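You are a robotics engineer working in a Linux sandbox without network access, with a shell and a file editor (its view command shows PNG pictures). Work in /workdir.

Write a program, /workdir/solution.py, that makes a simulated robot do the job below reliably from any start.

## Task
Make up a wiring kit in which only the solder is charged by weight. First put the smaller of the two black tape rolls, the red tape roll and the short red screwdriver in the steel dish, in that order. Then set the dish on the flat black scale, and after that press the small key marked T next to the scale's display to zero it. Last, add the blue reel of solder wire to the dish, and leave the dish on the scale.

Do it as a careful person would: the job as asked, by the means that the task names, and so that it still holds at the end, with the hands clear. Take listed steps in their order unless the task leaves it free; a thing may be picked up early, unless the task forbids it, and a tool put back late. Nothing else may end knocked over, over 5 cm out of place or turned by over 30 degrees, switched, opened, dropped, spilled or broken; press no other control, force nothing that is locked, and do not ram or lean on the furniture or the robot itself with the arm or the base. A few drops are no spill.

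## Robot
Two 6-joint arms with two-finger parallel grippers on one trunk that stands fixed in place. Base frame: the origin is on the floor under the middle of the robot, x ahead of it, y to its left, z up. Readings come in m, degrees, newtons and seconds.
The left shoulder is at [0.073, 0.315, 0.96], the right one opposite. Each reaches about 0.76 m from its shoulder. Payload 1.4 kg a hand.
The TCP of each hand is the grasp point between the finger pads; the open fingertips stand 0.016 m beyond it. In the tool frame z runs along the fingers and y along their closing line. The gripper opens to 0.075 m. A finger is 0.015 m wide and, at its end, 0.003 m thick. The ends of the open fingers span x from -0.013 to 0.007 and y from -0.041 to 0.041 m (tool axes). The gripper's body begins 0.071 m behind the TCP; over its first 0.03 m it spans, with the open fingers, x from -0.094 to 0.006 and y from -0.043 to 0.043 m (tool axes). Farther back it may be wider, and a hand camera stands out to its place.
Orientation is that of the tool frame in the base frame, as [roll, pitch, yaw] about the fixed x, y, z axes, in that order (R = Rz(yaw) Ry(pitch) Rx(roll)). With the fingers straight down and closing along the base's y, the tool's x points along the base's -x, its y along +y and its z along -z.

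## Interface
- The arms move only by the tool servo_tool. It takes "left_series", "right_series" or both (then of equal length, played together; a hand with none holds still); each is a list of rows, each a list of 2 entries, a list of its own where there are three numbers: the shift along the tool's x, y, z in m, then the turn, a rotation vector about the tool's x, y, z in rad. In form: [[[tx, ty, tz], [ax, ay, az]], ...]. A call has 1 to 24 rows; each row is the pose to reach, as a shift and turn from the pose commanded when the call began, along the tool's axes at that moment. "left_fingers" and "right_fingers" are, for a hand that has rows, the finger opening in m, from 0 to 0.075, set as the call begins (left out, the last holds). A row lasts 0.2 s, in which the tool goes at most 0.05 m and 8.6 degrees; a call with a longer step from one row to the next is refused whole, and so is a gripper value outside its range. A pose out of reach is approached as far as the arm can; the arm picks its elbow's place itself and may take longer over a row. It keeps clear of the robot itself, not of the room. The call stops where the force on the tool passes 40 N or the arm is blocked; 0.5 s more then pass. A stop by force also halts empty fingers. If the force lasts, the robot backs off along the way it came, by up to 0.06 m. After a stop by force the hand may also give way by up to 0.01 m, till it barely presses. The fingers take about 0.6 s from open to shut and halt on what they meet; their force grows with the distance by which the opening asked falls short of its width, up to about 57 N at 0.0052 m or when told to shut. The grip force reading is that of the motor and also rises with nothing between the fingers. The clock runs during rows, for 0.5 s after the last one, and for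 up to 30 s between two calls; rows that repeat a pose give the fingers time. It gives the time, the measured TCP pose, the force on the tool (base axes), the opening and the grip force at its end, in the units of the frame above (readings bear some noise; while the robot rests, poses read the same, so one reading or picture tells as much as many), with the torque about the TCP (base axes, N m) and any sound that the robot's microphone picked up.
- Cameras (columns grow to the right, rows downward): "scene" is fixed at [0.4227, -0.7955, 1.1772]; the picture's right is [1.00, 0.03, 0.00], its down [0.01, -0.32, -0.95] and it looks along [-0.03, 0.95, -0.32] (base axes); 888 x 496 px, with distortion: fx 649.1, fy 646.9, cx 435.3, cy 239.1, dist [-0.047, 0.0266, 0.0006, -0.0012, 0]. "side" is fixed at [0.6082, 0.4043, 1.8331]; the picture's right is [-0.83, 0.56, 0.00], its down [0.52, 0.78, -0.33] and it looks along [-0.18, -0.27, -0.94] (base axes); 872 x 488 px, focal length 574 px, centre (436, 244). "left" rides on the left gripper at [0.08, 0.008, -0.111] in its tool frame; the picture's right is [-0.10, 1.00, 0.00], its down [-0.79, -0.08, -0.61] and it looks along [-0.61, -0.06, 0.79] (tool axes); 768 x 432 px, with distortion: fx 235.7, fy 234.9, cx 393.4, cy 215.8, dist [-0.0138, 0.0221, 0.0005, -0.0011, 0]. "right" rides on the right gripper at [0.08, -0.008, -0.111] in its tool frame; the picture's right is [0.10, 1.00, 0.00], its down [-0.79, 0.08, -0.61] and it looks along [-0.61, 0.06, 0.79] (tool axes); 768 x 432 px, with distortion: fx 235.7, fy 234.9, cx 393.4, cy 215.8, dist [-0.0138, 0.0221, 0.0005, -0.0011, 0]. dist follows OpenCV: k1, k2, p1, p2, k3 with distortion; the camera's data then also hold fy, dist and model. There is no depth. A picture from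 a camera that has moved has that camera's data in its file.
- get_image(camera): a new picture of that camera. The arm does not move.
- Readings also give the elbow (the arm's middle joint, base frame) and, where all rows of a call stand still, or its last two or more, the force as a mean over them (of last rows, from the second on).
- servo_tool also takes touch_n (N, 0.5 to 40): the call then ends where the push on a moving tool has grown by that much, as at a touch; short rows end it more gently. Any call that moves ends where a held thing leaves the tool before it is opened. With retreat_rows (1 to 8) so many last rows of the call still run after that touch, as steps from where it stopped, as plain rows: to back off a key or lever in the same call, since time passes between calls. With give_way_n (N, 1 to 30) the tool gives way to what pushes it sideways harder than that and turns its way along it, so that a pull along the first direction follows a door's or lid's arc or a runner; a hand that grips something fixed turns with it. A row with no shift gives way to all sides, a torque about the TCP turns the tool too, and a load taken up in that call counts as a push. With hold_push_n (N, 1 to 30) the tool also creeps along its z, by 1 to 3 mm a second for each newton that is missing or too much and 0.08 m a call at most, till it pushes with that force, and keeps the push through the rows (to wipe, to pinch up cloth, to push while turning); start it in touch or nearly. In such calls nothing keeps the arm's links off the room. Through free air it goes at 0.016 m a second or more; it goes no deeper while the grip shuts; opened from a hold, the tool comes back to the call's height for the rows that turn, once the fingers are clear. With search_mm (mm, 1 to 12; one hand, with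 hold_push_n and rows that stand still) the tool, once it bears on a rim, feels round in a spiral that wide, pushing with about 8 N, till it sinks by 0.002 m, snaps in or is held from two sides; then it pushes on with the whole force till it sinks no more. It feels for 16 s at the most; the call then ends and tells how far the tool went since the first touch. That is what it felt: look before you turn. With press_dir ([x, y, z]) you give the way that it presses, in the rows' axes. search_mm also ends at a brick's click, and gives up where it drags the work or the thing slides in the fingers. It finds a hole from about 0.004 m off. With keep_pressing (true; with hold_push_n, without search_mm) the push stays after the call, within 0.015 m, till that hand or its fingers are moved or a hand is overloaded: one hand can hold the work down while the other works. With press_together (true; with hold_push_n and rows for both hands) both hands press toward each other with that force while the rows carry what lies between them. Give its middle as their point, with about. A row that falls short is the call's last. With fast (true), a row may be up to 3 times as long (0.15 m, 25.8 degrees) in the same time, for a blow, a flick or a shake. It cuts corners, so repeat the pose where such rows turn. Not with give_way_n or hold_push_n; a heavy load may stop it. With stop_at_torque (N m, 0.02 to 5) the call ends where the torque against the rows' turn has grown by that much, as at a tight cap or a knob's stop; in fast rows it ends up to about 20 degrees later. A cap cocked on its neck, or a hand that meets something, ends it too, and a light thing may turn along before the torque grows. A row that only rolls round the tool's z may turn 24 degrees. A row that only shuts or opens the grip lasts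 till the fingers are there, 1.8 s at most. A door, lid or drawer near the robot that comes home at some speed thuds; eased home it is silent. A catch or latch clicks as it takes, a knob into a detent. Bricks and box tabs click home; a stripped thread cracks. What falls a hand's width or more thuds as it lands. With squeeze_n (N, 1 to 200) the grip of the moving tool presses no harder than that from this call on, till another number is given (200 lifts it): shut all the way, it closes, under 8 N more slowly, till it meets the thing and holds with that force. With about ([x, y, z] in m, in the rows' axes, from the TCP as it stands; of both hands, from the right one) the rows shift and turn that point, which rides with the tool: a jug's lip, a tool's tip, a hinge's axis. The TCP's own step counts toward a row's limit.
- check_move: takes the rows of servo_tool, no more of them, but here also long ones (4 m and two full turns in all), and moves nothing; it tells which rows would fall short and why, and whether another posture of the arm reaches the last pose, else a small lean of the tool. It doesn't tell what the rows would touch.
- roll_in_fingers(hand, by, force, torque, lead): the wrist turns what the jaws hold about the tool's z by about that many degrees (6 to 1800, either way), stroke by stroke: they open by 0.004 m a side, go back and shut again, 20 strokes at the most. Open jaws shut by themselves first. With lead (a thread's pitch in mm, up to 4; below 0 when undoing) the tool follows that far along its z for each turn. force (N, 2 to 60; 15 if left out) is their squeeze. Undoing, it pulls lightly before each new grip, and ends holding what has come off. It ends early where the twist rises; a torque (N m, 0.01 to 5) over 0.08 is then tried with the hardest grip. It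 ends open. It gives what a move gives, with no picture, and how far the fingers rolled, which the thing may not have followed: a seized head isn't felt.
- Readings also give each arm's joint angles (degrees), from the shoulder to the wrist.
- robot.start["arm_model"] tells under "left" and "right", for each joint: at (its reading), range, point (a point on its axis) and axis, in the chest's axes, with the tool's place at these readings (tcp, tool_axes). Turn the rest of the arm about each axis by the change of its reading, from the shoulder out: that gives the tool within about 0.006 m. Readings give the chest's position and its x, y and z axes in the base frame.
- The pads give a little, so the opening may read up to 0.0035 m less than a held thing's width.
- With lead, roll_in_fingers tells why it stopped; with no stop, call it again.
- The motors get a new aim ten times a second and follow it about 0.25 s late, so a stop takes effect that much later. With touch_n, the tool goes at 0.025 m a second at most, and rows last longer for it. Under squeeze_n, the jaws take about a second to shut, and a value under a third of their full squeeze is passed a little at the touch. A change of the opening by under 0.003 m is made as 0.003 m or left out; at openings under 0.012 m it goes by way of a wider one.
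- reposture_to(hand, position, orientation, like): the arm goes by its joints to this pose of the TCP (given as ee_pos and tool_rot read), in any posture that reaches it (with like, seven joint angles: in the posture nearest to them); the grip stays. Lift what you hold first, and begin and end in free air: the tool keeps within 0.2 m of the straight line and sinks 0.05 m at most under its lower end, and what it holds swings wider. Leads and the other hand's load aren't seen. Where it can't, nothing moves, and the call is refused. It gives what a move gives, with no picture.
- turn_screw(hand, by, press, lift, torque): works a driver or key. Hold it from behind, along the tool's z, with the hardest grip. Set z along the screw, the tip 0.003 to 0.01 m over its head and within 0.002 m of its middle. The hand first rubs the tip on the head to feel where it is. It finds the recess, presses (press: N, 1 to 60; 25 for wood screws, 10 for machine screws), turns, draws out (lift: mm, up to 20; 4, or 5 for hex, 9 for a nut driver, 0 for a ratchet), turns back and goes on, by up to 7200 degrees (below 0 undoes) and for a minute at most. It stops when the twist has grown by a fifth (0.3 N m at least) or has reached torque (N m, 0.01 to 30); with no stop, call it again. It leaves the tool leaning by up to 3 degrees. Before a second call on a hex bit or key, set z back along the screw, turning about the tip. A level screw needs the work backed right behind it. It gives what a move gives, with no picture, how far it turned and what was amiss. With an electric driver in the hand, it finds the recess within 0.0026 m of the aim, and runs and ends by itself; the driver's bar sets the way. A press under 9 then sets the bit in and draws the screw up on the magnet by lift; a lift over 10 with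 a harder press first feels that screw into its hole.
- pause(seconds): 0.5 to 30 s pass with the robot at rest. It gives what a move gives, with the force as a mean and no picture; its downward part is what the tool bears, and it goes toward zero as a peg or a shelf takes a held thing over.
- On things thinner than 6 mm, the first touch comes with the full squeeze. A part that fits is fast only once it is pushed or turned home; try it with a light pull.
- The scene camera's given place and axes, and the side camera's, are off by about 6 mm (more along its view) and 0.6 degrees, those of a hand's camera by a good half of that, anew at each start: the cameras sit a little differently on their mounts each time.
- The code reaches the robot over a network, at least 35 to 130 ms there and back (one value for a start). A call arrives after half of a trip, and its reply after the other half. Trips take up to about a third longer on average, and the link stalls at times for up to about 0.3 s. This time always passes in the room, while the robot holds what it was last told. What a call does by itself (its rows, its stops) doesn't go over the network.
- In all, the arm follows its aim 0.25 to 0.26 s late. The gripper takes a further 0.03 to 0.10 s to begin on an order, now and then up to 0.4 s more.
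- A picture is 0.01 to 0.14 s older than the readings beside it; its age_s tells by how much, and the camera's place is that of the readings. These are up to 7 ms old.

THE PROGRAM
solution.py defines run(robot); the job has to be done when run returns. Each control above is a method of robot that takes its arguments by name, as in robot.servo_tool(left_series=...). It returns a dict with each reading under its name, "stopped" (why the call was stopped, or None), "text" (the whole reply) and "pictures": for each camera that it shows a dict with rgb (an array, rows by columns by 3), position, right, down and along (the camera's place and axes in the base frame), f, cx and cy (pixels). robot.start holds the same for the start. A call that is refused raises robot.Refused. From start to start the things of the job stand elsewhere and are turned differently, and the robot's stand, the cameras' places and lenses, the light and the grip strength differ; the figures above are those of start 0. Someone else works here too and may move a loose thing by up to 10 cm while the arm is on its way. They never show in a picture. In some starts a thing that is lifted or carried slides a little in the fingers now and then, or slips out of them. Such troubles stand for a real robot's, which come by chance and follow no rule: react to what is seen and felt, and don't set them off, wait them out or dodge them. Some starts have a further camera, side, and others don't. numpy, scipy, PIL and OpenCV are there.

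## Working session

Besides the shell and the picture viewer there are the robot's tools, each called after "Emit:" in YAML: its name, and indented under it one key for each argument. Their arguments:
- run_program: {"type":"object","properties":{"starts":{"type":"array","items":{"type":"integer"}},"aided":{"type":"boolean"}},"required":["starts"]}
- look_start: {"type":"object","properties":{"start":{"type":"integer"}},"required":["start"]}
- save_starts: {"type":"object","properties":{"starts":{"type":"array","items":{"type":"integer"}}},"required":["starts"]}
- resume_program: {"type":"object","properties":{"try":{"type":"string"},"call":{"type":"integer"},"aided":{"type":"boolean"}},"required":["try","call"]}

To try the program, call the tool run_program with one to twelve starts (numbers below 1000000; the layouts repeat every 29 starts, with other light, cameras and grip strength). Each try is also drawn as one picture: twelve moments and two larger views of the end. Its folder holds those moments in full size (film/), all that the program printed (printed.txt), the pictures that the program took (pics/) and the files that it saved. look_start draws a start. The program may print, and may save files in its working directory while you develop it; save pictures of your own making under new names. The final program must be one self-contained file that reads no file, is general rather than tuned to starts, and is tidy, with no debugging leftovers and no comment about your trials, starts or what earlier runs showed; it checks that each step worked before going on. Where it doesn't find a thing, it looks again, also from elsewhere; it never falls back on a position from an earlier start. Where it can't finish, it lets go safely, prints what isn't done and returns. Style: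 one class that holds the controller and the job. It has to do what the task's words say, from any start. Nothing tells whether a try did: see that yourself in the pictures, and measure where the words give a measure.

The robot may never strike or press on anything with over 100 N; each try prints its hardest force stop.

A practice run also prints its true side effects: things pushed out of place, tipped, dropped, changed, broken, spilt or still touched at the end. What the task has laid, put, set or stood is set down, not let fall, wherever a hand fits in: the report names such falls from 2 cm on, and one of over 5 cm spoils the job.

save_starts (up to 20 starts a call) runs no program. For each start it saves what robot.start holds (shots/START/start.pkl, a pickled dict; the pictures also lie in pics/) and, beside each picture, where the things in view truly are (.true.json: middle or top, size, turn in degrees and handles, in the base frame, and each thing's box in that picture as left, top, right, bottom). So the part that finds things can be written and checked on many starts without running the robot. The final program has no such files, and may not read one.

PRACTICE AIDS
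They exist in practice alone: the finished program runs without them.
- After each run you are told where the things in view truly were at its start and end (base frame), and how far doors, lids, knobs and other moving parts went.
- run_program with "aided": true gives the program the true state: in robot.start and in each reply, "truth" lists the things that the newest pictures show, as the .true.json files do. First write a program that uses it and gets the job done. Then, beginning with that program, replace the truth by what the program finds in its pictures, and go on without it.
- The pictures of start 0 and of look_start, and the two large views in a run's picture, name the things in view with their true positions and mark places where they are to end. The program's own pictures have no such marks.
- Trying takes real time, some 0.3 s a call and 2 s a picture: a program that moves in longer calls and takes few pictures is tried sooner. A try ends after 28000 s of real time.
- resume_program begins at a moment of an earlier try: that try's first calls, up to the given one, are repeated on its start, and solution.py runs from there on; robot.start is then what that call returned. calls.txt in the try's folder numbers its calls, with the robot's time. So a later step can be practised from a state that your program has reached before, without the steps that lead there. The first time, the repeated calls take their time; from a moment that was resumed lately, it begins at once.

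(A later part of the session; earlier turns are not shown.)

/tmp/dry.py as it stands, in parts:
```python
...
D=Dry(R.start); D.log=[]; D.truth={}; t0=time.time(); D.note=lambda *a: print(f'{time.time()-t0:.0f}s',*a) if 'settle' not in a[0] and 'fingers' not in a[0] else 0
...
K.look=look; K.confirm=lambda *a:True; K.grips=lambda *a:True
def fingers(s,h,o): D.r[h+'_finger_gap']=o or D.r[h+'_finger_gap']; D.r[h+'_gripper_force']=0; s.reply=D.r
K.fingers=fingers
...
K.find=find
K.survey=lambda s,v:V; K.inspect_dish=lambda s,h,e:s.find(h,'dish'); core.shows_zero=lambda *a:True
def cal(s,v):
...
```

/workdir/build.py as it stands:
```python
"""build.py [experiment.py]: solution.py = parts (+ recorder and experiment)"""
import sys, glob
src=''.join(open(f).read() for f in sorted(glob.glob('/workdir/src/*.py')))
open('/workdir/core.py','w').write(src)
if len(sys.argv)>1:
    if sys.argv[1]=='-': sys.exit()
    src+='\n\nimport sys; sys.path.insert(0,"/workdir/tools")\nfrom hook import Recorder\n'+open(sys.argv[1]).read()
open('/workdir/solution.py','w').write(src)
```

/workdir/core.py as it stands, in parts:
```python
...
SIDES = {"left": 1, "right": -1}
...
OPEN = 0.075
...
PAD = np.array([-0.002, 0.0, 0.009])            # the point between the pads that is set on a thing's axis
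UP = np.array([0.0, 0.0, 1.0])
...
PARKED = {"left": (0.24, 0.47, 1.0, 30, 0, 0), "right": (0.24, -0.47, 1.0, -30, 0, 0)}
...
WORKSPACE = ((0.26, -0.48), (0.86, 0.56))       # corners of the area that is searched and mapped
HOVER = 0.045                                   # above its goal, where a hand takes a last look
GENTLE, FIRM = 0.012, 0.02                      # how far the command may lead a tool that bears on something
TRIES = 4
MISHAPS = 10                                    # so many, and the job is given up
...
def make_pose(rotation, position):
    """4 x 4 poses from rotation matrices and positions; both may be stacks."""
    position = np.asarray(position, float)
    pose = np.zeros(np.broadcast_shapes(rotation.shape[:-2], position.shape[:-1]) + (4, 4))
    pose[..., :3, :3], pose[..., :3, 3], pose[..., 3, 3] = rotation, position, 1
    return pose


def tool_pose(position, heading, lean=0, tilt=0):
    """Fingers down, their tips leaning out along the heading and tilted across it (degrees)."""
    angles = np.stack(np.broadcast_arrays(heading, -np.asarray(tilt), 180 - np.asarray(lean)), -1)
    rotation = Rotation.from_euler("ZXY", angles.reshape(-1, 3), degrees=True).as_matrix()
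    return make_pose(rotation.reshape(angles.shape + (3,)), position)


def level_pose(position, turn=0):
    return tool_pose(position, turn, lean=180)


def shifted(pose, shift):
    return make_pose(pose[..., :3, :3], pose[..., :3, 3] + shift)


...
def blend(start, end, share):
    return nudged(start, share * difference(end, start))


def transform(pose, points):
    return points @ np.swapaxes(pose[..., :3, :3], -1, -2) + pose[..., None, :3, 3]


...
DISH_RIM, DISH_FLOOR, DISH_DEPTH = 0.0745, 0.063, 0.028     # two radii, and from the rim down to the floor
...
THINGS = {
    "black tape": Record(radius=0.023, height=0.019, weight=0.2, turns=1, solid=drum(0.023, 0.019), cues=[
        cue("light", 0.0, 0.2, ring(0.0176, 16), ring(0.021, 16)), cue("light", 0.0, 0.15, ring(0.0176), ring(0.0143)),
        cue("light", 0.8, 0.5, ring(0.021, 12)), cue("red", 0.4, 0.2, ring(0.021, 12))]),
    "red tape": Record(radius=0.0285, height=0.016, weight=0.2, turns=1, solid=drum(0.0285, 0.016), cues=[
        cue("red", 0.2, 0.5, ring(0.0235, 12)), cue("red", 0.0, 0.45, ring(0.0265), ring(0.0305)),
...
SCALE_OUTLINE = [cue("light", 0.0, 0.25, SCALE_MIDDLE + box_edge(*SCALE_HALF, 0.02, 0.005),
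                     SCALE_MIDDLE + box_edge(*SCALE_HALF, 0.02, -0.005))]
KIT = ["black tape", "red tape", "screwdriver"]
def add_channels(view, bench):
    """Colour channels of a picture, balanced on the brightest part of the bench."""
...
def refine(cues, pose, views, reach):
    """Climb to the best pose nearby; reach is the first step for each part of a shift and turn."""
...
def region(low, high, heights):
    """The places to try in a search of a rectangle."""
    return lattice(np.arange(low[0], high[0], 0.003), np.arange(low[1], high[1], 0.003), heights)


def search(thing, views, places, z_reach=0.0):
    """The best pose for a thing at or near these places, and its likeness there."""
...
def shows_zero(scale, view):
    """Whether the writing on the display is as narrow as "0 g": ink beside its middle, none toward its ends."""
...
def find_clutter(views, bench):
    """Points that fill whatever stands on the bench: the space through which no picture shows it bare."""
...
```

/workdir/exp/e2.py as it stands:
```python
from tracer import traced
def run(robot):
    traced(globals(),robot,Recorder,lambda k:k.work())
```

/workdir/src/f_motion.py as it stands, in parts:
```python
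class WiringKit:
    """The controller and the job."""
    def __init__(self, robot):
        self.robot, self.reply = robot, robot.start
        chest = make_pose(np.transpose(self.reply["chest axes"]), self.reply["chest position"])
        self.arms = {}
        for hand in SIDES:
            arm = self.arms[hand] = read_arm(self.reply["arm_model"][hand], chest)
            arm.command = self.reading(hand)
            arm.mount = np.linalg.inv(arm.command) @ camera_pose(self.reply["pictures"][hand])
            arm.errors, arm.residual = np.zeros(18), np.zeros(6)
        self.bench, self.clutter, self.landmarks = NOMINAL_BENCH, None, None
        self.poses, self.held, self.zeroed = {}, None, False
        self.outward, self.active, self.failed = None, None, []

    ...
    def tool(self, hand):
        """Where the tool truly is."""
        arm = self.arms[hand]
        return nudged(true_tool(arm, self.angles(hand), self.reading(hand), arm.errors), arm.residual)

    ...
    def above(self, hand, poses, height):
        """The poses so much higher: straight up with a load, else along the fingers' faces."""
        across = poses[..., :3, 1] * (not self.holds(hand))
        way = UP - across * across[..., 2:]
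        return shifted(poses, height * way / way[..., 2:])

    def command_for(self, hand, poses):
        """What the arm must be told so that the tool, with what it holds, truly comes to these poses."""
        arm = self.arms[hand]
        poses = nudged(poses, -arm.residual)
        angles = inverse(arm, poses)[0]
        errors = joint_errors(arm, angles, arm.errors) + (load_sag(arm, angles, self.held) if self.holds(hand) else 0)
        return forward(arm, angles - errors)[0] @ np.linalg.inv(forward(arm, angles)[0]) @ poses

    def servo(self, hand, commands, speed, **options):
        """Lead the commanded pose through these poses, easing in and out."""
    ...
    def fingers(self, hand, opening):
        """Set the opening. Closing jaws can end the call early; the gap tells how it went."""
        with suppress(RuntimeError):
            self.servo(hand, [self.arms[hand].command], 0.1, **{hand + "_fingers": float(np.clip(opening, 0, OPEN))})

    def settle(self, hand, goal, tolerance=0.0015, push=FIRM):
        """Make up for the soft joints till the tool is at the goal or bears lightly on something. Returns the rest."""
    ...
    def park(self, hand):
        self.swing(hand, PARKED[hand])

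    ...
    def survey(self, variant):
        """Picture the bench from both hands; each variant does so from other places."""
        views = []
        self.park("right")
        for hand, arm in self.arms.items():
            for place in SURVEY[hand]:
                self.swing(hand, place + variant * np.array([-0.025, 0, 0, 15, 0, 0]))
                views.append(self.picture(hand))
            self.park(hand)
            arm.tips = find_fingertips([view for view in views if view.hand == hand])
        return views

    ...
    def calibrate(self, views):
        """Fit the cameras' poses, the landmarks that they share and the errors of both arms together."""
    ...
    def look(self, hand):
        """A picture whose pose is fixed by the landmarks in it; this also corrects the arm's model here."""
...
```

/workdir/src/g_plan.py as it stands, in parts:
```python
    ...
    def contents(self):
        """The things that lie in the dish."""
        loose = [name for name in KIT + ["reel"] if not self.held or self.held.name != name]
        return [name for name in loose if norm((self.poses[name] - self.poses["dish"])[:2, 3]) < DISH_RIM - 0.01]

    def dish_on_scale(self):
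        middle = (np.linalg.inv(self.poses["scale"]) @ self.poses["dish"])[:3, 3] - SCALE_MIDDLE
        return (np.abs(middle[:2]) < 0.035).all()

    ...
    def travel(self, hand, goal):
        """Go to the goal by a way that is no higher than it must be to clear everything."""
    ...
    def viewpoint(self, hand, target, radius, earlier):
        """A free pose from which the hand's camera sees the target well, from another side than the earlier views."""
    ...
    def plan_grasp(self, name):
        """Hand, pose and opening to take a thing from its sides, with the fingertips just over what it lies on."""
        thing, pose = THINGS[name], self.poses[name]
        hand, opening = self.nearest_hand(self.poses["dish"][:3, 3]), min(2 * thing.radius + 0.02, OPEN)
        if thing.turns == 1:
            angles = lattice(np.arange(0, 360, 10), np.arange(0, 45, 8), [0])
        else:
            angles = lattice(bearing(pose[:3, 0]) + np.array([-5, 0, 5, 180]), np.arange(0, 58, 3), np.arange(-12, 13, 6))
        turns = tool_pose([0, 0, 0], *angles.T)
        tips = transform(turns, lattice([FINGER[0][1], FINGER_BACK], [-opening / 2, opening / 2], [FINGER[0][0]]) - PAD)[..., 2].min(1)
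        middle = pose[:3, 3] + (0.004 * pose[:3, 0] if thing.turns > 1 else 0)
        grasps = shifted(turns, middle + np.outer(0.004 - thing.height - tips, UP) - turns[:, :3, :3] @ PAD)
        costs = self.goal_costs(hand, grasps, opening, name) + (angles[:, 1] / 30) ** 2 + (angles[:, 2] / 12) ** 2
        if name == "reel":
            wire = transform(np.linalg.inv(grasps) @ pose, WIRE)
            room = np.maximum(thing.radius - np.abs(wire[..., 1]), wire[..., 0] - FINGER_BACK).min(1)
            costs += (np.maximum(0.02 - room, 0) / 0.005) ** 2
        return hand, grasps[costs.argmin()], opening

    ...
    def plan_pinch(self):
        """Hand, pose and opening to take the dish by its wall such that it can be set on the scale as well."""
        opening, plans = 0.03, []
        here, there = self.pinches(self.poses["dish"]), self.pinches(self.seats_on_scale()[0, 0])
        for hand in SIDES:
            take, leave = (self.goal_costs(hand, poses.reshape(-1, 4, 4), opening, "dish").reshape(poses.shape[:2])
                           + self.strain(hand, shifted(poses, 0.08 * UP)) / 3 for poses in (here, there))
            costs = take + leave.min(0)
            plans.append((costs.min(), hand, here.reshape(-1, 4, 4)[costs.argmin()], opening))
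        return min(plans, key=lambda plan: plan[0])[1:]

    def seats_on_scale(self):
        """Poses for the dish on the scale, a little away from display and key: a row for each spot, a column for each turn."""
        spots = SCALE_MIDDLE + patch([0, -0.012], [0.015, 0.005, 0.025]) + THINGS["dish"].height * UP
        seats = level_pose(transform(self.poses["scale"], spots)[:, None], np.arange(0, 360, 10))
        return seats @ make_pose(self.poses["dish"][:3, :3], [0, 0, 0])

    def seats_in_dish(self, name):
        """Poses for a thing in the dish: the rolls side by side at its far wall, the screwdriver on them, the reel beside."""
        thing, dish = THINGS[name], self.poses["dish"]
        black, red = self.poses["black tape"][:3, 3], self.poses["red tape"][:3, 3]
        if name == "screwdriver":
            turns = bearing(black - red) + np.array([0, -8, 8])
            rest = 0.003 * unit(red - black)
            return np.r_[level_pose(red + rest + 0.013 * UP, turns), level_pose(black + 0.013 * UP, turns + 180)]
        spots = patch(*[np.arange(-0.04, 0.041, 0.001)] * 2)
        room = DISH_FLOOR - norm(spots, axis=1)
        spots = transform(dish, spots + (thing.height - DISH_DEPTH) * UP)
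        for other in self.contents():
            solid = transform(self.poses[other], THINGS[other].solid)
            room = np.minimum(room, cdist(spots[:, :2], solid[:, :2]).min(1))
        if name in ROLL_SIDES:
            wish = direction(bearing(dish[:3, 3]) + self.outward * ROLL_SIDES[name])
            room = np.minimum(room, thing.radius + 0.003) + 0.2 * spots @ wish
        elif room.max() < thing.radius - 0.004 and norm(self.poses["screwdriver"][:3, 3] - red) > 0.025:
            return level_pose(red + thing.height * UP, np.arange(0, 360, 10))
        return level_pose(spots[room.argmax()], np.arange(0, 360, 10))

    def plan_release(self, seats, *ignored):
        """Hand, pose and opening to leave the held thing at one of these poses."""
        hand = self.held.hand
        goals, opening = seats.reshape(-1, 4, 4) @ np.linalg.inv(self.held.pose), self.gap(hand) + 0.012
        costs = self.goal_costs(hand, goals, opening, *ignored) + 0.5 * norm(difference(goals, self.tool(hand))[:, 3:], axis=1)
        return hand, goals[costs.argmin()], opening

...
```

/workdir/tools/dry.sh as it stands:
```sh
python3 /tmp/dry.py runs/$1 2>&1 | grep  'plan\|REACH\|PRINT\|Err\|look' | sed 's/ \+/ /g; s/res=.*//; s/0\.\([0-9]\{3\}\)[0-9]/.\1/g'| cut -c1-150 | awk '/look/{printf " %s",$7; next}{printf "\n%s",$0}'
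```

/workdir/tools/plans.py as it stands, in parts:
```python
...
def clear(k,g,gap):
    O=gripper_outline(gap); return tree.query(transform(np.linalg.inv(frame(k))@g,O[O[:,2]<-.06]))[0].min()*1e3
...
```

```bash
cd /workdir && cp -r src /tmp/src_bak3 && cat > src/h_job.py <<'EOF'

    # --------------------------------------------------------------- finding

    def seek(self):
        """Survey the bench, each time from new places, till all missing things are seen. Returns the views."""
        views = []
        for variant in range(3):
            views = sorted(views + self.survey(variant), key=lambda view: view.hand)
            if not self.poses:
                self.calibrate(views)
            for view in views:
                add_channels(view, self.bench)
            found = {name: search(THINGS[name], views, region(*WORKSPACE, self.levels(name)[:2]), 0.003)
                     for name in self.missing}
            unseen = [name for name, (_, score) in found.items() if score < 0.45]
            if not unseen:
                self.poses.update({name: pose for name, (pose, _) in found.items()})
                self.missing.clear()
                return views
        raise LookupError("nowhere to be seen: " + ", ".join(unseen))

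    def take_stock(self):
        """Find the things of the job and map the rest."""
        views = self.seek()
        self.poses["dish"] = refine(THINGS["dish"].cues, self.poses["dish"], views, [0.001] * 3 + [0.02, 0.02, 0])[0]
        self.bench = np.median([pose[2, 3] - THINGS[name].height for name, pose in self.poses.items()])
        self.outward = np.sign(self.poses["scale"][1, 3] - self.poses["dish"][1, 3])
        self.clutter = find_clutter(views, self.bench)
        for name, pose in self.poses.items():
            distance = KDTree(transform(pose, THINGS[name].solid)[:, :2]).query(self.clutter[:, :2])[0]
            self.clutter = self.clutter[(distance > 0.007) | (self.clutter[:, 2] > pose[2, 3] + 0.04)]

    def levels(self, name):
        """Heights at which a thing's origin may be: on the bench, or on one or two flat things."""
        return self.bench + THINGS[name].height + np.array([0, 0.016, 0.033])

    def note_pose(self, name, pose):
        """Remember where a thing is; what it carries goes with it."""
        motion = pose @ np.linalg.inv(self.poses[name])
        carries = name == "dish" or name == "scale" and self.dish_on_scale()
        for each in {name, "dish", *self.contents()} if carries else {name}:
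            self.poses[each] = motion @ self.poses[each]

    def confirm(self, name, view):
        """Whether this view shows the thing where it is thought to be; small shifts are taken over."""
        if name == "scale" and self.held:                       # the dish hides all but an edge or two
            return refine(SCALE_OUTLINE, self.poses[name], [view], [0.003, 0.003, 0, 0, 0, 0])[1] > 0.35
        pose, score = refine(THINGS[name].cues, self.poses[name], [view], [0.002, 0.002, 0, 0, 0, 0])
        needed = 0.5 if self.held else {"screwdriver": 0.36, "dish": 0.45}.get(name, 0.5)      # seen at a flat angle
        if score < needed or norm(pose[:3, 3] - self.poses[name][:3, 3]) > 0.006:
            return False
        self.note_pose(name, blend(self.poses[name], pose, 0.7))
        return True

    def find(self, hand, name):
        """Look for a thing around its last known place from several sides, ever wider. Returns the views."""
        thing, before = THINGS[name], self.poses[name]
        views, middle, levels = [], before[:3, 3], self.levels(name)
        levels = np.r_[before[2, 3], levels[np.abs(levels - before[2, 3]) > 0.006]]
        for count in range(5):
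            self.travel(hand, self.viewpoint(hand, middle, thing.radius, views))
            views.append(self.look(hand))
            reach = 0.13 + 0.04 * count
            pose, score = search(thing, views, region(before[:2, 3] - reach, before[:2, 3] + reach, levels))
            if score > 0.55:
                if count:
                    self.note_pose(name, make_pose(before[:3, :3], pose[:3, 3]) if name == "dish" else pose)
                    return views
                middle = pose[:3, 3]
        self.missing.add(name)
        raise RuntimeError(f"the {name} is not to be seen")

    def inspect_dish(self, hand):
        """Find the dish and its contents anew; what does not show in it is looked for around it."""
        views, unseen = self.find(hand, "dish"), []
        for name in self.contents():
            thing = THINGS[name]
            pose, score = refine(thing.cues, self.poses[name], views, [0.003, 0.003, 0, 0, 0, 0.1 * (thing.turns > 1)])
            if score < 0.45:
                places = region([-DISH_FLOOR] * 2, [DISH_FLOOR] * 2, thing.height - DISH_DEPTH + np.array([0, 0.014]))
                places = places[norm(places[:, :2], axis=1) < DISH_FLOOR - thing.radius + 0.01]
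                elsewhere = search(thing, views, transform(self.poses["dish"], places))
                pose, score = elsewhere if elsewhere[1] > 0.55 else (pose, score)
            if score > 0.29:                                    # it may lie partly under another
                self.poses[name] = pose
            else:
                unseen.append(name)
        for name in unseen:
            self.find(hand, name)

    # -------------------------------------------------------------- handling

    def fail(self, goal, reason):
        """Give up this goal; later plans keep away from it."""
        self.failed.append(goal)
        raise RuntimeError(reason)

    def approach(self, name, plan):
        """Hover over the planned goal at a thing, make sure the thing is still there, and plan anew if it is not."""
        self.target, trusted = name, False
        for _ in range(TRIES):
            hand, goal, opening = plan()
            before, hover = self.poses[name], self.above(hand, goal, HOVER)
            for other in SIDES:
                if other != hand:
                    self.withdraw(other)
            self.travel(hand, hover)
            if not self.held:
                self.fingers(hand, opening)
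            if norm(self.settle(hand, hover, 0.003)) > 0.02:
                self.fail(goal, f"the hand is held back on its way to the {name}")
            if self.confirm(name, self.look(hand)) or trusted:
                return hand, self.poses[name] @ np.linalg.inv(before) @ goal, opening
            self.find(hand, name)
            trusted = norm(self.poses[name][:3, 3] - before[:3, 3]) < 0.006
        raise RuntimeError(f"the {name} does not stay in its place")

    def withdraw(self, hand):
        parked = tool_pose(PARKED[hand][:3], *PARKED[hand][3:])
        if norm(self.tool(hand)[:3, 3] - parked[:3, 3]) > 0.05:
            self.travel(hand, parked)

    def lower(self, hand, goal, push):
        """Come down on the goal in short steps. Returns how far above it the tool was held up."""
        for height in (0.028, 0.012):
            self.settle(hand, self.above(hand, goal, height), 0.002, push)
        return -self.settle(hand, goal, push=push)[2]

    def rise(self, hand):
        """Take up the weight of what the hand holds, then go up."""
        way = np.array([self.above(hand, self.tool(hand), height) for height in (0, HOVER + 0.005)])
        self.servo(hand, self.command_for(hand, way), 0.04)

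    def pick(self, name, plan):
        """Take a thing and lift it, unless it is in the hand already."""
        if self.held:
            if self.held.name == name:
                return
            self.put_back()
        hand, goal, opening = self.approach(name, plan)
        self.zeroed &= name == "reel" or "reel" in self.contents()
        if self.lower(hand, goal, FIRM) > 0.007:
            self.fail(goal, f"the fingers meet something on the way to the {name}")
        width = 0.009 if name == "dish" else 2 * THINGS[name].radius
        for gap in (width + 0.003, width - 0.001, 0):
            self.fingers(hand, gap)
        if not max(width - 0.008, 0.0015) < self.gap(hand) < width + 0.0005:
            self.fingers(hand, opening)
            self.fail(goal, f"the fingers do not hold the {name} as they should")
        grip = np.linalg.inv(self.tool(hand)) @ self.poses[name]
        grip[1, 3] *= name == "dish"
        self.held = Record(name=name, hand=hand, pose=grip, weight=THINGS[name].weight, troubled=False)
        self.rise(hand)
        self.check_grip()

    def check_grip(self):
        if self.gap(self.held.hand) < 0.0015:
            raise RuntimeError(f"the {self.held.name} has slipped out")

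    def set_down(self, hand, goal, opening, allowance):
        """Lower the held thing till it rests, at most so far above the goal; let it take its weight and leave it."""
        self.check_grip()
        name = self.held.name
        if self.lower(hand, shifted(goal, -0.002 * UP), FIRM if name == "dish" else GENTLE) > allowance:
            self.fail(goal, f"the {name} meets something on its way down")
        self.note_pose(name, goal @ self.held.pose)
        self.held = None
        self.servo(hand, [self.command_for(hand, self.tool(hand))], 0.03)
        self.fingers(hand, opening)
        self.rise(hand)
        self.fingers(hand, OPEN)

    def put_back(self):
        """Set the held thing down where it was taken."""
        hand, goal, opening = self.plan_release(self.poses[self.held.name])
        self.travel(hand, shifted(goal, HOVER * UP))
        self.set_down(hand, goal, opening, np.inf)

    def recover(self):
        """After a mishap: get the hand clear, and look again for what it has lost or was heading for."""
        hand, name = self.active, self.target
        if self.held and self.gap(hand) < 0.0015:
            name = self.held.name
            below = (self.tool(hand) @ self.held.pose)[:3, 3] - self.poses[name][:3, 3]
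            self.note_pose(name, shifted(self.poses[name], below * [1, 1, 0]))
            self.held = None
        if not self.held and self.gap(hand) > 0.0015:
            self.fingers(hand, self.gap(hand) + 0.01)
        if self.tool(hand)[2, 3] < self.bench + 0.1:
            self.rise(hand)
        if not self.held:
            self.fingers(hand, OPEN)
        elif self.held.name != "dish" and (self.held.troubled or self.missing):
            name = self.held.name
            self.put_back()
        else:
            self.held.troubled = True
        if name == "dish" and name not in self.missing:
            self.inspect_dish(hand)
        elif name not in self.missing:
            self.find(hand, name)

    # --------------------------------------------------------------- the job

    def put_in_dish(self, name):
        self.pick(name, lambda: self.plan_grasp(name))
        hand, goal, opening = self.approach("dish", lambda: self.plan_release(self.seats_in_dish(name)))
        self.set_down(hand, goal, opening, 0.024)
        self.inspect_dish(hand)
        if name not in self.contents():
            raise RuntimeError(f"the {name} did not stay in the dish")

    def move_dish(self):
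        self.pick("dish", self.plan_pinch)
        hand, goal, _ = self.approach("scale", lambda: self.plan_release(self.seats_on_scale(), "scale"))
        self.set_down(hand, goal, 0.03, 0.05)
        self.target = "dish"
        self.inspect_dish(hand)
        if not self.dish_on_scale():
            raise RuntimeError("the dish does not stand on the scale")

    def zero_scale(self):
        hand, goal, _ = self.approach("scale", self.plan_press)
        self.lower(hand, shifted(goal, 0.004 * UP), FIRM)
        self.settle(hand, shifted(goal, -0.008 * UP))
        self.rise(hand)
        self.fingers(hand, OPEN)
        views = []
        while not self.zeroed:
            if len(views) == 3:
                self.fail(goal, "the display does not show zero")
            self.travel(hand, self.viewpoint(hand, self.poses["scale"][:3, 3], 0.03, views))
            views.append(self.look(hand))
            self.zeroed = shows_zero(self.poses["scale"], views[-1])

    def undone(self):
        """The steps that are still to do, in their order."""
        inside = self.contents() if self.poses else []
        steps = {"find the " + ", ".join(sorted(self.missing)): self.seek} if self.missing else {}
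        steps |= {f"put the {name} in the dish": partial(self.put_in_dish, name) for name in KIT if name not in inside}
        if not (self.poses and self.dish_on_scale()):
            steps["set the dish on the scale"] = self.move_dish
        if not self.zeroed:
            steps["zero the scale"] = self.zero_scale
        if "reel" not in inside:
            steps["add the solder reel to the dish"] = partial(self.put_in_dish, "reel")
        return steps

    def attempt(self, action):
        """Whether an action ran through; if not, say why."""
        try:
            action()
        except (RuntimeError, LookupError, self.robot.Refused) as mishap:
            print("Mishap:", mishap)
            self.mishaps += MISHAPS if isinstance(mishap, LookupError) else 1
            return False
        return True

    def work(self):
        if self.attempt(self.take_stock):
            while self.undone() and self.mishaps < MISHAPS:
                if not self.attempt(next(iter(self.undone().values()))):
                    self.attempt(self.recover)
            if self.held:
                self.attempt(self.put_back)
            for hand in SIDES:
                self.attempt(partial(self.withdraw, hand))
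        print("Not done: " + "; ".join(self.undone()) if self.undone() else "The wiring kit is made up.")


def run(robot):
    WiringKit(robot).work()
EOF
python3 - <<'EOF'
def sub(f,a,b):
    s=open(f).read(); assert s.count(a)==1,(f,a,s.count(a)); open(f,'w').write(s.replace(a,b))
sub('src/f_motion.py','''        self.poses, self.held, self.zeroed = {}, None, False
        self.outward, self.active, self.failed = None, None, []''','''        self.poses, self.missing, self.outward = {}, set(THINGS), None
        self.active, self.target, self.held, self.zeroed = None, None, None, False
        self.failed, self.mishaps = [], 0''')
sub('src/f_motion.py','''        self.park("right")
        for hand, arm''','''        for hand in SIDES:
            self.withdraw(hand) if self.poses else self.park(hand)
        for hand, arm''')
sub('src/g_plan.py','''        loose = [name for name in KIT + ["reel"] if not self.held or self.held.name != name]''',
'''        loose = [name for name in KIT + ["reel"] if name not in self.missing and not (self.held and self.held.name == name)]''')
sub('src/g_plan.py','''        grasps = shifted(turns, middle + np.outer(0.004 - thing.height - tips, UP) - turns[:, :3, :3] @ PAD)''',
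'''        clearance = 0.007 if name == "red tape" else 0.004      # a cord lies against this roll
        grasps = shifted(turns, middle + np.outer(clearance - thing.height - tips, UP) - turns[:, :3, :3] @ PAD)''')
sub('src/g_plan.py','''        room = DISH_FLOOR - norm(spots, axis=1)
''','''        room = DISH_FLOOR - norm(spots, axis=1) + 0.009 * (name == "reel")      # the sloping wall guides it in
''')
sub('src/g_plan.py','np.arange(-0.04, 0.041, 0.001)','np.arange(-0.045, 0.046, 0.001)')
sub('src/g_plan.py','''        elif room.max() < thing.radius - 0.004 and norm(self.poses["screwdriver"][:3, 3] - red) > 0.025:
            return level_pose(red + thing.height * UP, np.arange(0, 360, 10))
''','')
EOF
python3 build.py -; grep -h "fingers .* 0 ->" runs/01[58]*/log.txt | sed -E 's/.*gap ([0-9.]+).*/\1/' | sort -n | uniq -c | awk '{printf "%s(%s) ",$2,$1}'
```

```text
0.0(30) 0.0027(1) 0.003(2) 0.0031(1) 0.0032(2) 0.0033(1) 0.0035(1) 0.0038(1) 0.0039(1) 0.0042(2) 0.0044(2) 0.0045(1) 0.0047(2) 0.0048(1) 0.0053(1) 0.0169(1) 0.0236(1) 0.0238(1) 0.024(1) 0.0241(1) 0.0242(1) 0.0243(1) 0.0245(2) 0.0246(1) 0.0247(1) 0.0248(2) 0.0249(2) 0.0251(1) 0.0252(1) 0.0254(1) 0.0255(1) 0.0435(2) 0.0437(2) 0.0438(2) 0.0439(2) 0.044(2) 0.0441(1) 0.0444(2) 0.0445(3) 0.0446(1) 0.0447(2) 0.0499(1) 0.0503(2) 0.0504(6) 0.0505(3) 0.0506(1) 0.0507(3) 0.0509(1) 0.0543(1) 0.0549(1) 0.0551(1) 0.0554(1) 0.0557(1) 0.0558(6) 0.0559(3) 0.056(2) 0.0587(1) 0.0591(1) 
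```

```bash
cd /workdir && python3 - <<'EOF'
def sub(f,a,b):
    s=open(f).read(); assert s.count(a)==1,(f,a,s.count(a)); open(f,'w').write(s.replace(a,b))
sub('src/h_job.py','elif self.held.name != "dish" and (self.held.troubled or self.missing):','elif self.missing or self.held.troubled and self.held.name != "dish":')
sub('tools/dry.py','K.inspect_dish=lambda s,h,e:','K.inspect_dish=lambda s,h:')
sub('tools/dry.py',"D.r[h+'_finger_gap']=o or D.r[h+'_finger_gap']","D.r[h+'_finger_gap']=o or D.r[h+'_finger_gap']-.001")
EOF
python3 build.py - && cp tools/dry.py /tmp/dry.py && bash tools/dry.sh 018_start73 | cut -c1-170; python3 build.py exp/e2.py
```

```text
AssertionError: (3, 'get_image', 'servo_tool')
```

```bash
cd /workdir && wc -l src/*.py && cat src/h_job.py
```

```text
   49 src/0_head.py
  145 src/a_geometry.py
  139 src/b_camera.py
  223 src/c_things.py
  196 src/f_motion.py
  174 src/g_plan.py
  272 src/h_job.py
 1198 total

    # --------------------------------------------------------------- finding

    def seek(self):
        """Survey the bench, each time from new places, till all missing things are seen. Returns the views."""
        views = []
        for variant in range(3):
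            views = sorted(views + self.survey(variant), key=lambda view: view.hand)
            if not self.poses:
                self.calibrate(views)
            for view in views:
                add_channels(view, self.bench)
            found = {name: search(THINGS[name], views, region(*WORKSPACE, self.levels(name)[:2]), 0.003)
                     for name in self.missing}
            unseen = [name for name, (_, score) in found.items() if score < 0.45]
            if not unseen:
                self.poses.update({name: pose for name, (pose, _) in found.items()})
                self.missing.clear()
                return views
        raise LookupError("nowhere to be seen: " + ", ".join(unseen))

    def take_stock(self):
        """Find the things of the job and map the rest."""
        views = self.seek()
        self.poses["dish"] = refine(THINGS["dish"].cues, self.poses["dish"], views, [0.001] * 3 + [0.02, 0.02, 0])[0]
        self.bench = np.median([pose[2, 3] - THINGS[name].height for name, pose in self.poses.items()])
        self.outward = np.sign(self.poses["scale"][1, 3] - self.poses["dish"][1, 3])
        self.clutter = find_clutter(views, self.bench)
        for name, pose in self.poses.items():
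            distance = KDTree(transform(pose, THINGS[name].solid)[:, :2]).query(self.clutter[:, :2])[0]
            self.clutter = self.clutter[(distance > 0.007) | (self.clutter[:, 2] > pose[2, 3] + 0.04)]

    def levels(self, name):
        """Heights at which a thing's origin may be: on the bench, or on one or two flat things."""
        return self.bench + THINGS[name].height + np.array([0, 0.016, 0.033])

    def note_pose(self, name, pose):
        """Remember where a thing is; what it carries goes with it."""
        motion = pose @ np.linalg.inv(self.poses[name])
        carries = name == "dish" or name == "scale" and self.dish_on_scale()
        for each in {name, "dish", *self.contents()} if carries else {name}:
            self.poses[each] = motion @ self.poses[each]

    def confirm(self, name, view):
        """Whether this view shows the thing where it is thought to be; small shifts are taken over."""
        if name == "scale" and self.held:                       # the dish hides all but an edge or two
            return refine(SCALE_OUTLINE, self.poses[name], [view], [0.003, 0.003, 0, 0, 0, 0])[1] > 0.35
        pose, score = refine(THINGS[name].cues, self.poses[name], [view], [0.002, 0.002, 0, 0, 0, 0])
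        needed = 0.5 if self.held else {"screwdriver": 0.36, "dish": 0.45}.get(name, 0.5)      # seen at a flat angle
        if score < needed or norm(pose[:3, 3] - self.poses[name][:3, 3]) > 0.006:
            return False
        self.note_pose(name, blend(self.poses[name], pose, 0.7))
        return True

    def find(self, hand, name):
        """Look for a thing around its last known place from several sides, ever wider. Returns the views."""
        thing, before = THINGS[name], self.poses[name]
        views, middle, levels = [], before[:3, 3], self.levels(name)
        levels = np.r_[before[2, 3], levels[np.abs(levels - before[2, 3]) > 0.006]]
        for count in range(5):
            self.travel(hand, self.viewpoint(hand, middle, thing.radius, views))
            views.append(self.look(hand))
            reach = 0.13 + 0.04 * count
            pose, score = search(thing, views, region(before[:2, 3] - reach, before[:2, 3] + reach, levels))
            if score > 0.55:
                if count:
                    self.note_pose(name, make_pose(before[:3, :3], pose[:3, 3]) if name == "dish" else pose)
                    return views
                middle = pose[:3, 3]
        self.missing.add(name)
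        raise RuntimeError(f"the {name} is not to be seen")

    def inspect_dish(self, hand):
        """Find the dish and its contents anew; what does not show in it is looked for around it."""
        views, unseen = self.find(hand, "dish"), []
        for name in self.contents():
            thing = THINGS[name]
            pose, score = refine(thing.cues, self.poses[name], views, [0.003, 0.003, 0, 0, 0, 0.1 * (thing.turns > 1)])
            if score < 0.45:
                places = region([-DISH_FLOOR] * 2, [DISH_FLOOR] * 2, thing.height - DISH_DEPTH + np.array([0, 0.014]))
                places = places[norm(places[:, :2], axis=1) < DISH_FLOOR - thing.radius + 0.01]
                elsewhere = search(thing, views, transform(self.poses["dish"], places))
                pose, score = elsewhere if elsewhere[1] > 0.55 else (pose, score)
            if score > 0.29:                                    # it may lie partly under another
                self.poses[name] = pose
            else:
                unseen.append(name)
        for name in unseen:
            self.find(hand, name)

    # -------------------------------------------------------------- handling

    def fail(self, goal, reason):
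        """Give up this goal; later plans keep away from it."""
        self.failed.append(goal)
        raise RuntimeError(reason)

    def approach(self, name, plan):
        """Hover over the planned goal at a thing, make sure the thing is still there, and plan anew if it is not."""
        self.target, trusted = name, False
        for _ in range(TRIES):
            hand, goal, opening = plan()
            before, hover = self.poses[name], self.above(hand, goal, HOVER)
            for other in SIDES:
                if other != hand:
                    self.withdraw(other)
            self.travel(hand, hover)
            if not self.held:
                self.fingers(hand, opening)
            if norm(self.settle(hand, hover, 0.003)) > 0.02:
                self.fail(goal, f"the hand is held back on its way to the {name}")
            if self.confirm(name, self.look(hand)) or trusted:
                return hand, self.poses[name] @ np.linalg.inv(before) @ goal, opening
            self.find(hand, name)
            trusted = norm(self.poses[name][:3, 3] - before[:3, 3]) < 0.006
        raise RuntimeError(f"the {name} does not stay in its place")

    def withdraw(self, hand):
        parked = tool_pose(PARKED[hand][:3], *PARKED[hand][3:])
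        if norm(self.tool(hand)[:3, 3] - parked[:3, 3]) > 0.05:
            self.travel(hand, parked)

    def lower(self, hand, goal, push):
        """Come down on the goal in short steps. Returns how far above it the tool was held up."""
        for height in (0.028, 0.012):
            self.settle(hand, self.above(hand, goal, height), 0.002, push)
        return -self.settle(hand, goal, push=push)[2]

    def rise(self, hand):
        """Take up the weight of what the hand holds, then go up."""
        way = np.array([self.above(hand, self.tool(hand), height) for height in (0, HOVER + 0.005)])
        self.servo(hand, self.command_for(hand, way), 0.04)

    def pick(self, name, plan):
        """Take a thing and lift it, unless it is in the hand already."""
        if self.held:
            if self.held.name == name:
                return
            self.put_back()
        hand, goal, opening = self.approach(name, plan)
        self.zeroed &= name == "reel" or "reel" in self.contents()
        if self.lower(hand, goal, FIRM) > 0.007:
            self.fail(goal, f"the fingers meet something on the way to the {name}")
        width = 0.009 if name == "dish" else 2 * THINGS[name].radius
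        for gap in (width + 0.003, width - 0.001, 0):
            self.fingers(hand, gap)
        if not max(width - 0.008, 0.0015) < self.gap(hand) < width + 0.0005:
            self.fingers(hand, opening)
            self.fail(goal, f"the fingers do not hold the {name} as they should")
        grip = np.linalg.inv(self.tool(hand)) @ self.poses[name]
        grip[1, 3] *= name == "dish"
        self.held = Record(name=name, hand=hand, pose=grip, weight=THINGS[name].weight, troubled=False)
        self.rise(hand)
        self.check_grip()

    def check_grip(self):
        if self.gap(self.held.hand) < 0.0015:
            raise RuntimeError(f"the {self.held.name} has slipped out")

    def set_down(self, hand, goal, opening, allowance):
        """Lower the held thing till it rests, at most so far above the goal; let it take its weight and leave it."""
        self.check_grip()
        name = self.held.name
        if self.lower(hand, shifted(goal, -0.002 * UP), FIRM if name == "dish" else GENTLE) > allowance:
            self.fail(goal, f"the {name} meets something on its way down")
        self.note_pose(name, goal @ self.held.pose)
        self.held = None
        self.servo(hand, [self.command_for(hand, self.tool(hand))], 0.03)
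        self.fingers(hand, opening)
        self.rise(hand)
        self.fingers(hand, OPEN)

    def put_back(self):
        """Set the held thing down where it was taken."""
        hand, goal, opening = self.plan_release(self.poses[self.held.name])
        self.travel(hand, shifted(goal, HOVER * UP))
        self.set_down(hand, goal, opening, np.inf)

    def recover(self):
        """After a mishap: get the hand clear, and look again for what it has lost or was heading for."""
        hand, name = self.active, self.target
        if self.held and self.gap(hand) < 0.0015:
            name = self.held.name
            below = (self.tool(hand) @ self.held.pose)[:3, 3] - self.poses[name][:3, 3]
            self.note_pose(name, shifted(self.poses[name], below * [1, 1, 0]))
            self.held = None
        if not self.held and self.gap(hand) > 0.0015:
            self.fingers(hand, self.gap(hand) + 0.01)
        if self.tool(hand)[2, 3] < self.bench + 0.1:
            self.rise(hand)
        if not self.held:
            self.fingers(hand, OPEN)
        elif self.missing or self.held.troubled and self.held.name != "dish":
            name = self.held.name
            self.put_back()
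        else:
            self.held.troubled = True
        if name == "dish" and name not in self.missing:
            self.inspect_dish(hand)
        elif name not in self.missing:
            self.find(hand, name)

    # --------------------------------------------------------------- the job

    def put_in_dish(self, name):
        self.pick(name, lambda: self.plan_grasp(name))
        hand, goal, opening = self.approach("dish", lambda: self.plan_release(self.seats_in_dish(name)))
        self.set_down(hand, goal, opening, 0.024)
        self.inspect_dish(hand)
        if name not in self.contents():
            raise RuntimeError(f"the {name} did not stay in the dish")

    def move_dish(self):
        self.pick("dish", self.plan_pinch)
        hand, goal, _ = self.approach("scale", lambda: self.plan_release(self.seats_on_scale(), "scale"))
        self.set_down(hand, goal, 0.03, 0.05)
        self.target = "dish"
        self.inspect_dish(hand)
        if not self.dish_on_scale():
            raise RuntimeError("the dish does not stand on the scale")

    def zero_scale(self):
        hand, goal, _ = self.approach("scale", self.plan_press)
        self.lower(hand, shifted(goal, 0.004 * UP), FIRM)
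        self.settle(hand, shifted(goal, -0.008 * UP))
        self.rise(hand)
        self.fingers(hand, OPEN)
        views = []
        while not self.zeroed:
            if len(views) == 3:
                self.fail(goal, "the display does not show zero")
            self.travel(hand, self.viewpoint(hand, self.poses["scale"][:3, 3], 0.03, views))
            views.append(self.look(hand))
            self.zeroed = shows_zero(self.poses["scale"], views[-1])

    def undone(self):
        """The steps that are still to do, in their order."""
        inside = self.contents() if self.poses else []
        steps = {"find the " + ", ".join(sorted(self.missing)): self.seek} if self.missing else {}
        steps |= {f"put the {name} in the dish": partial(self.put_in_dish, name) for name in KIT if name not in inside}
        if not (self.poses and self.dish_on_scale()):
            steps["set the dish on the scale"] = self.move_dish
        if not self.zeroed:
            steps["zero the scale"] = self.zero_scale
        if "reel" not in inside:
            steps["add the solder reel to the dish"] = partial(self.put_in_dish, "reel")
        return steps

    def attempt(self, action):
        """Whether an action ran through; if not, say why."""
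        try:
            action()
        except (RuntimeError, LookupError, self.robot.Refused) as mishap:
            print("Mishap:", mishap)
            self.mishaps += MISHAPS if isinstance(mishap, LookupError) else 1
            return False
        return True

    def work(self):
        if self.attempt(self.take_stock):
            while self.undone() and self.mishaps < MISHAPS:
                if not self.attempt(next(iter(self.undone().values()))):
                    self.attempt(self.recover)
            if self.held:
                self.attempt(self.put_back)
            for hand in SIDES:
                self.attempt(partial(self.withdraw, hand))
        print("Not done: " + "; ".join(self.undone()) if self.undone() else "The wiring kit is made up.")


def run(robot):
    WiringKit(robot).work()
```

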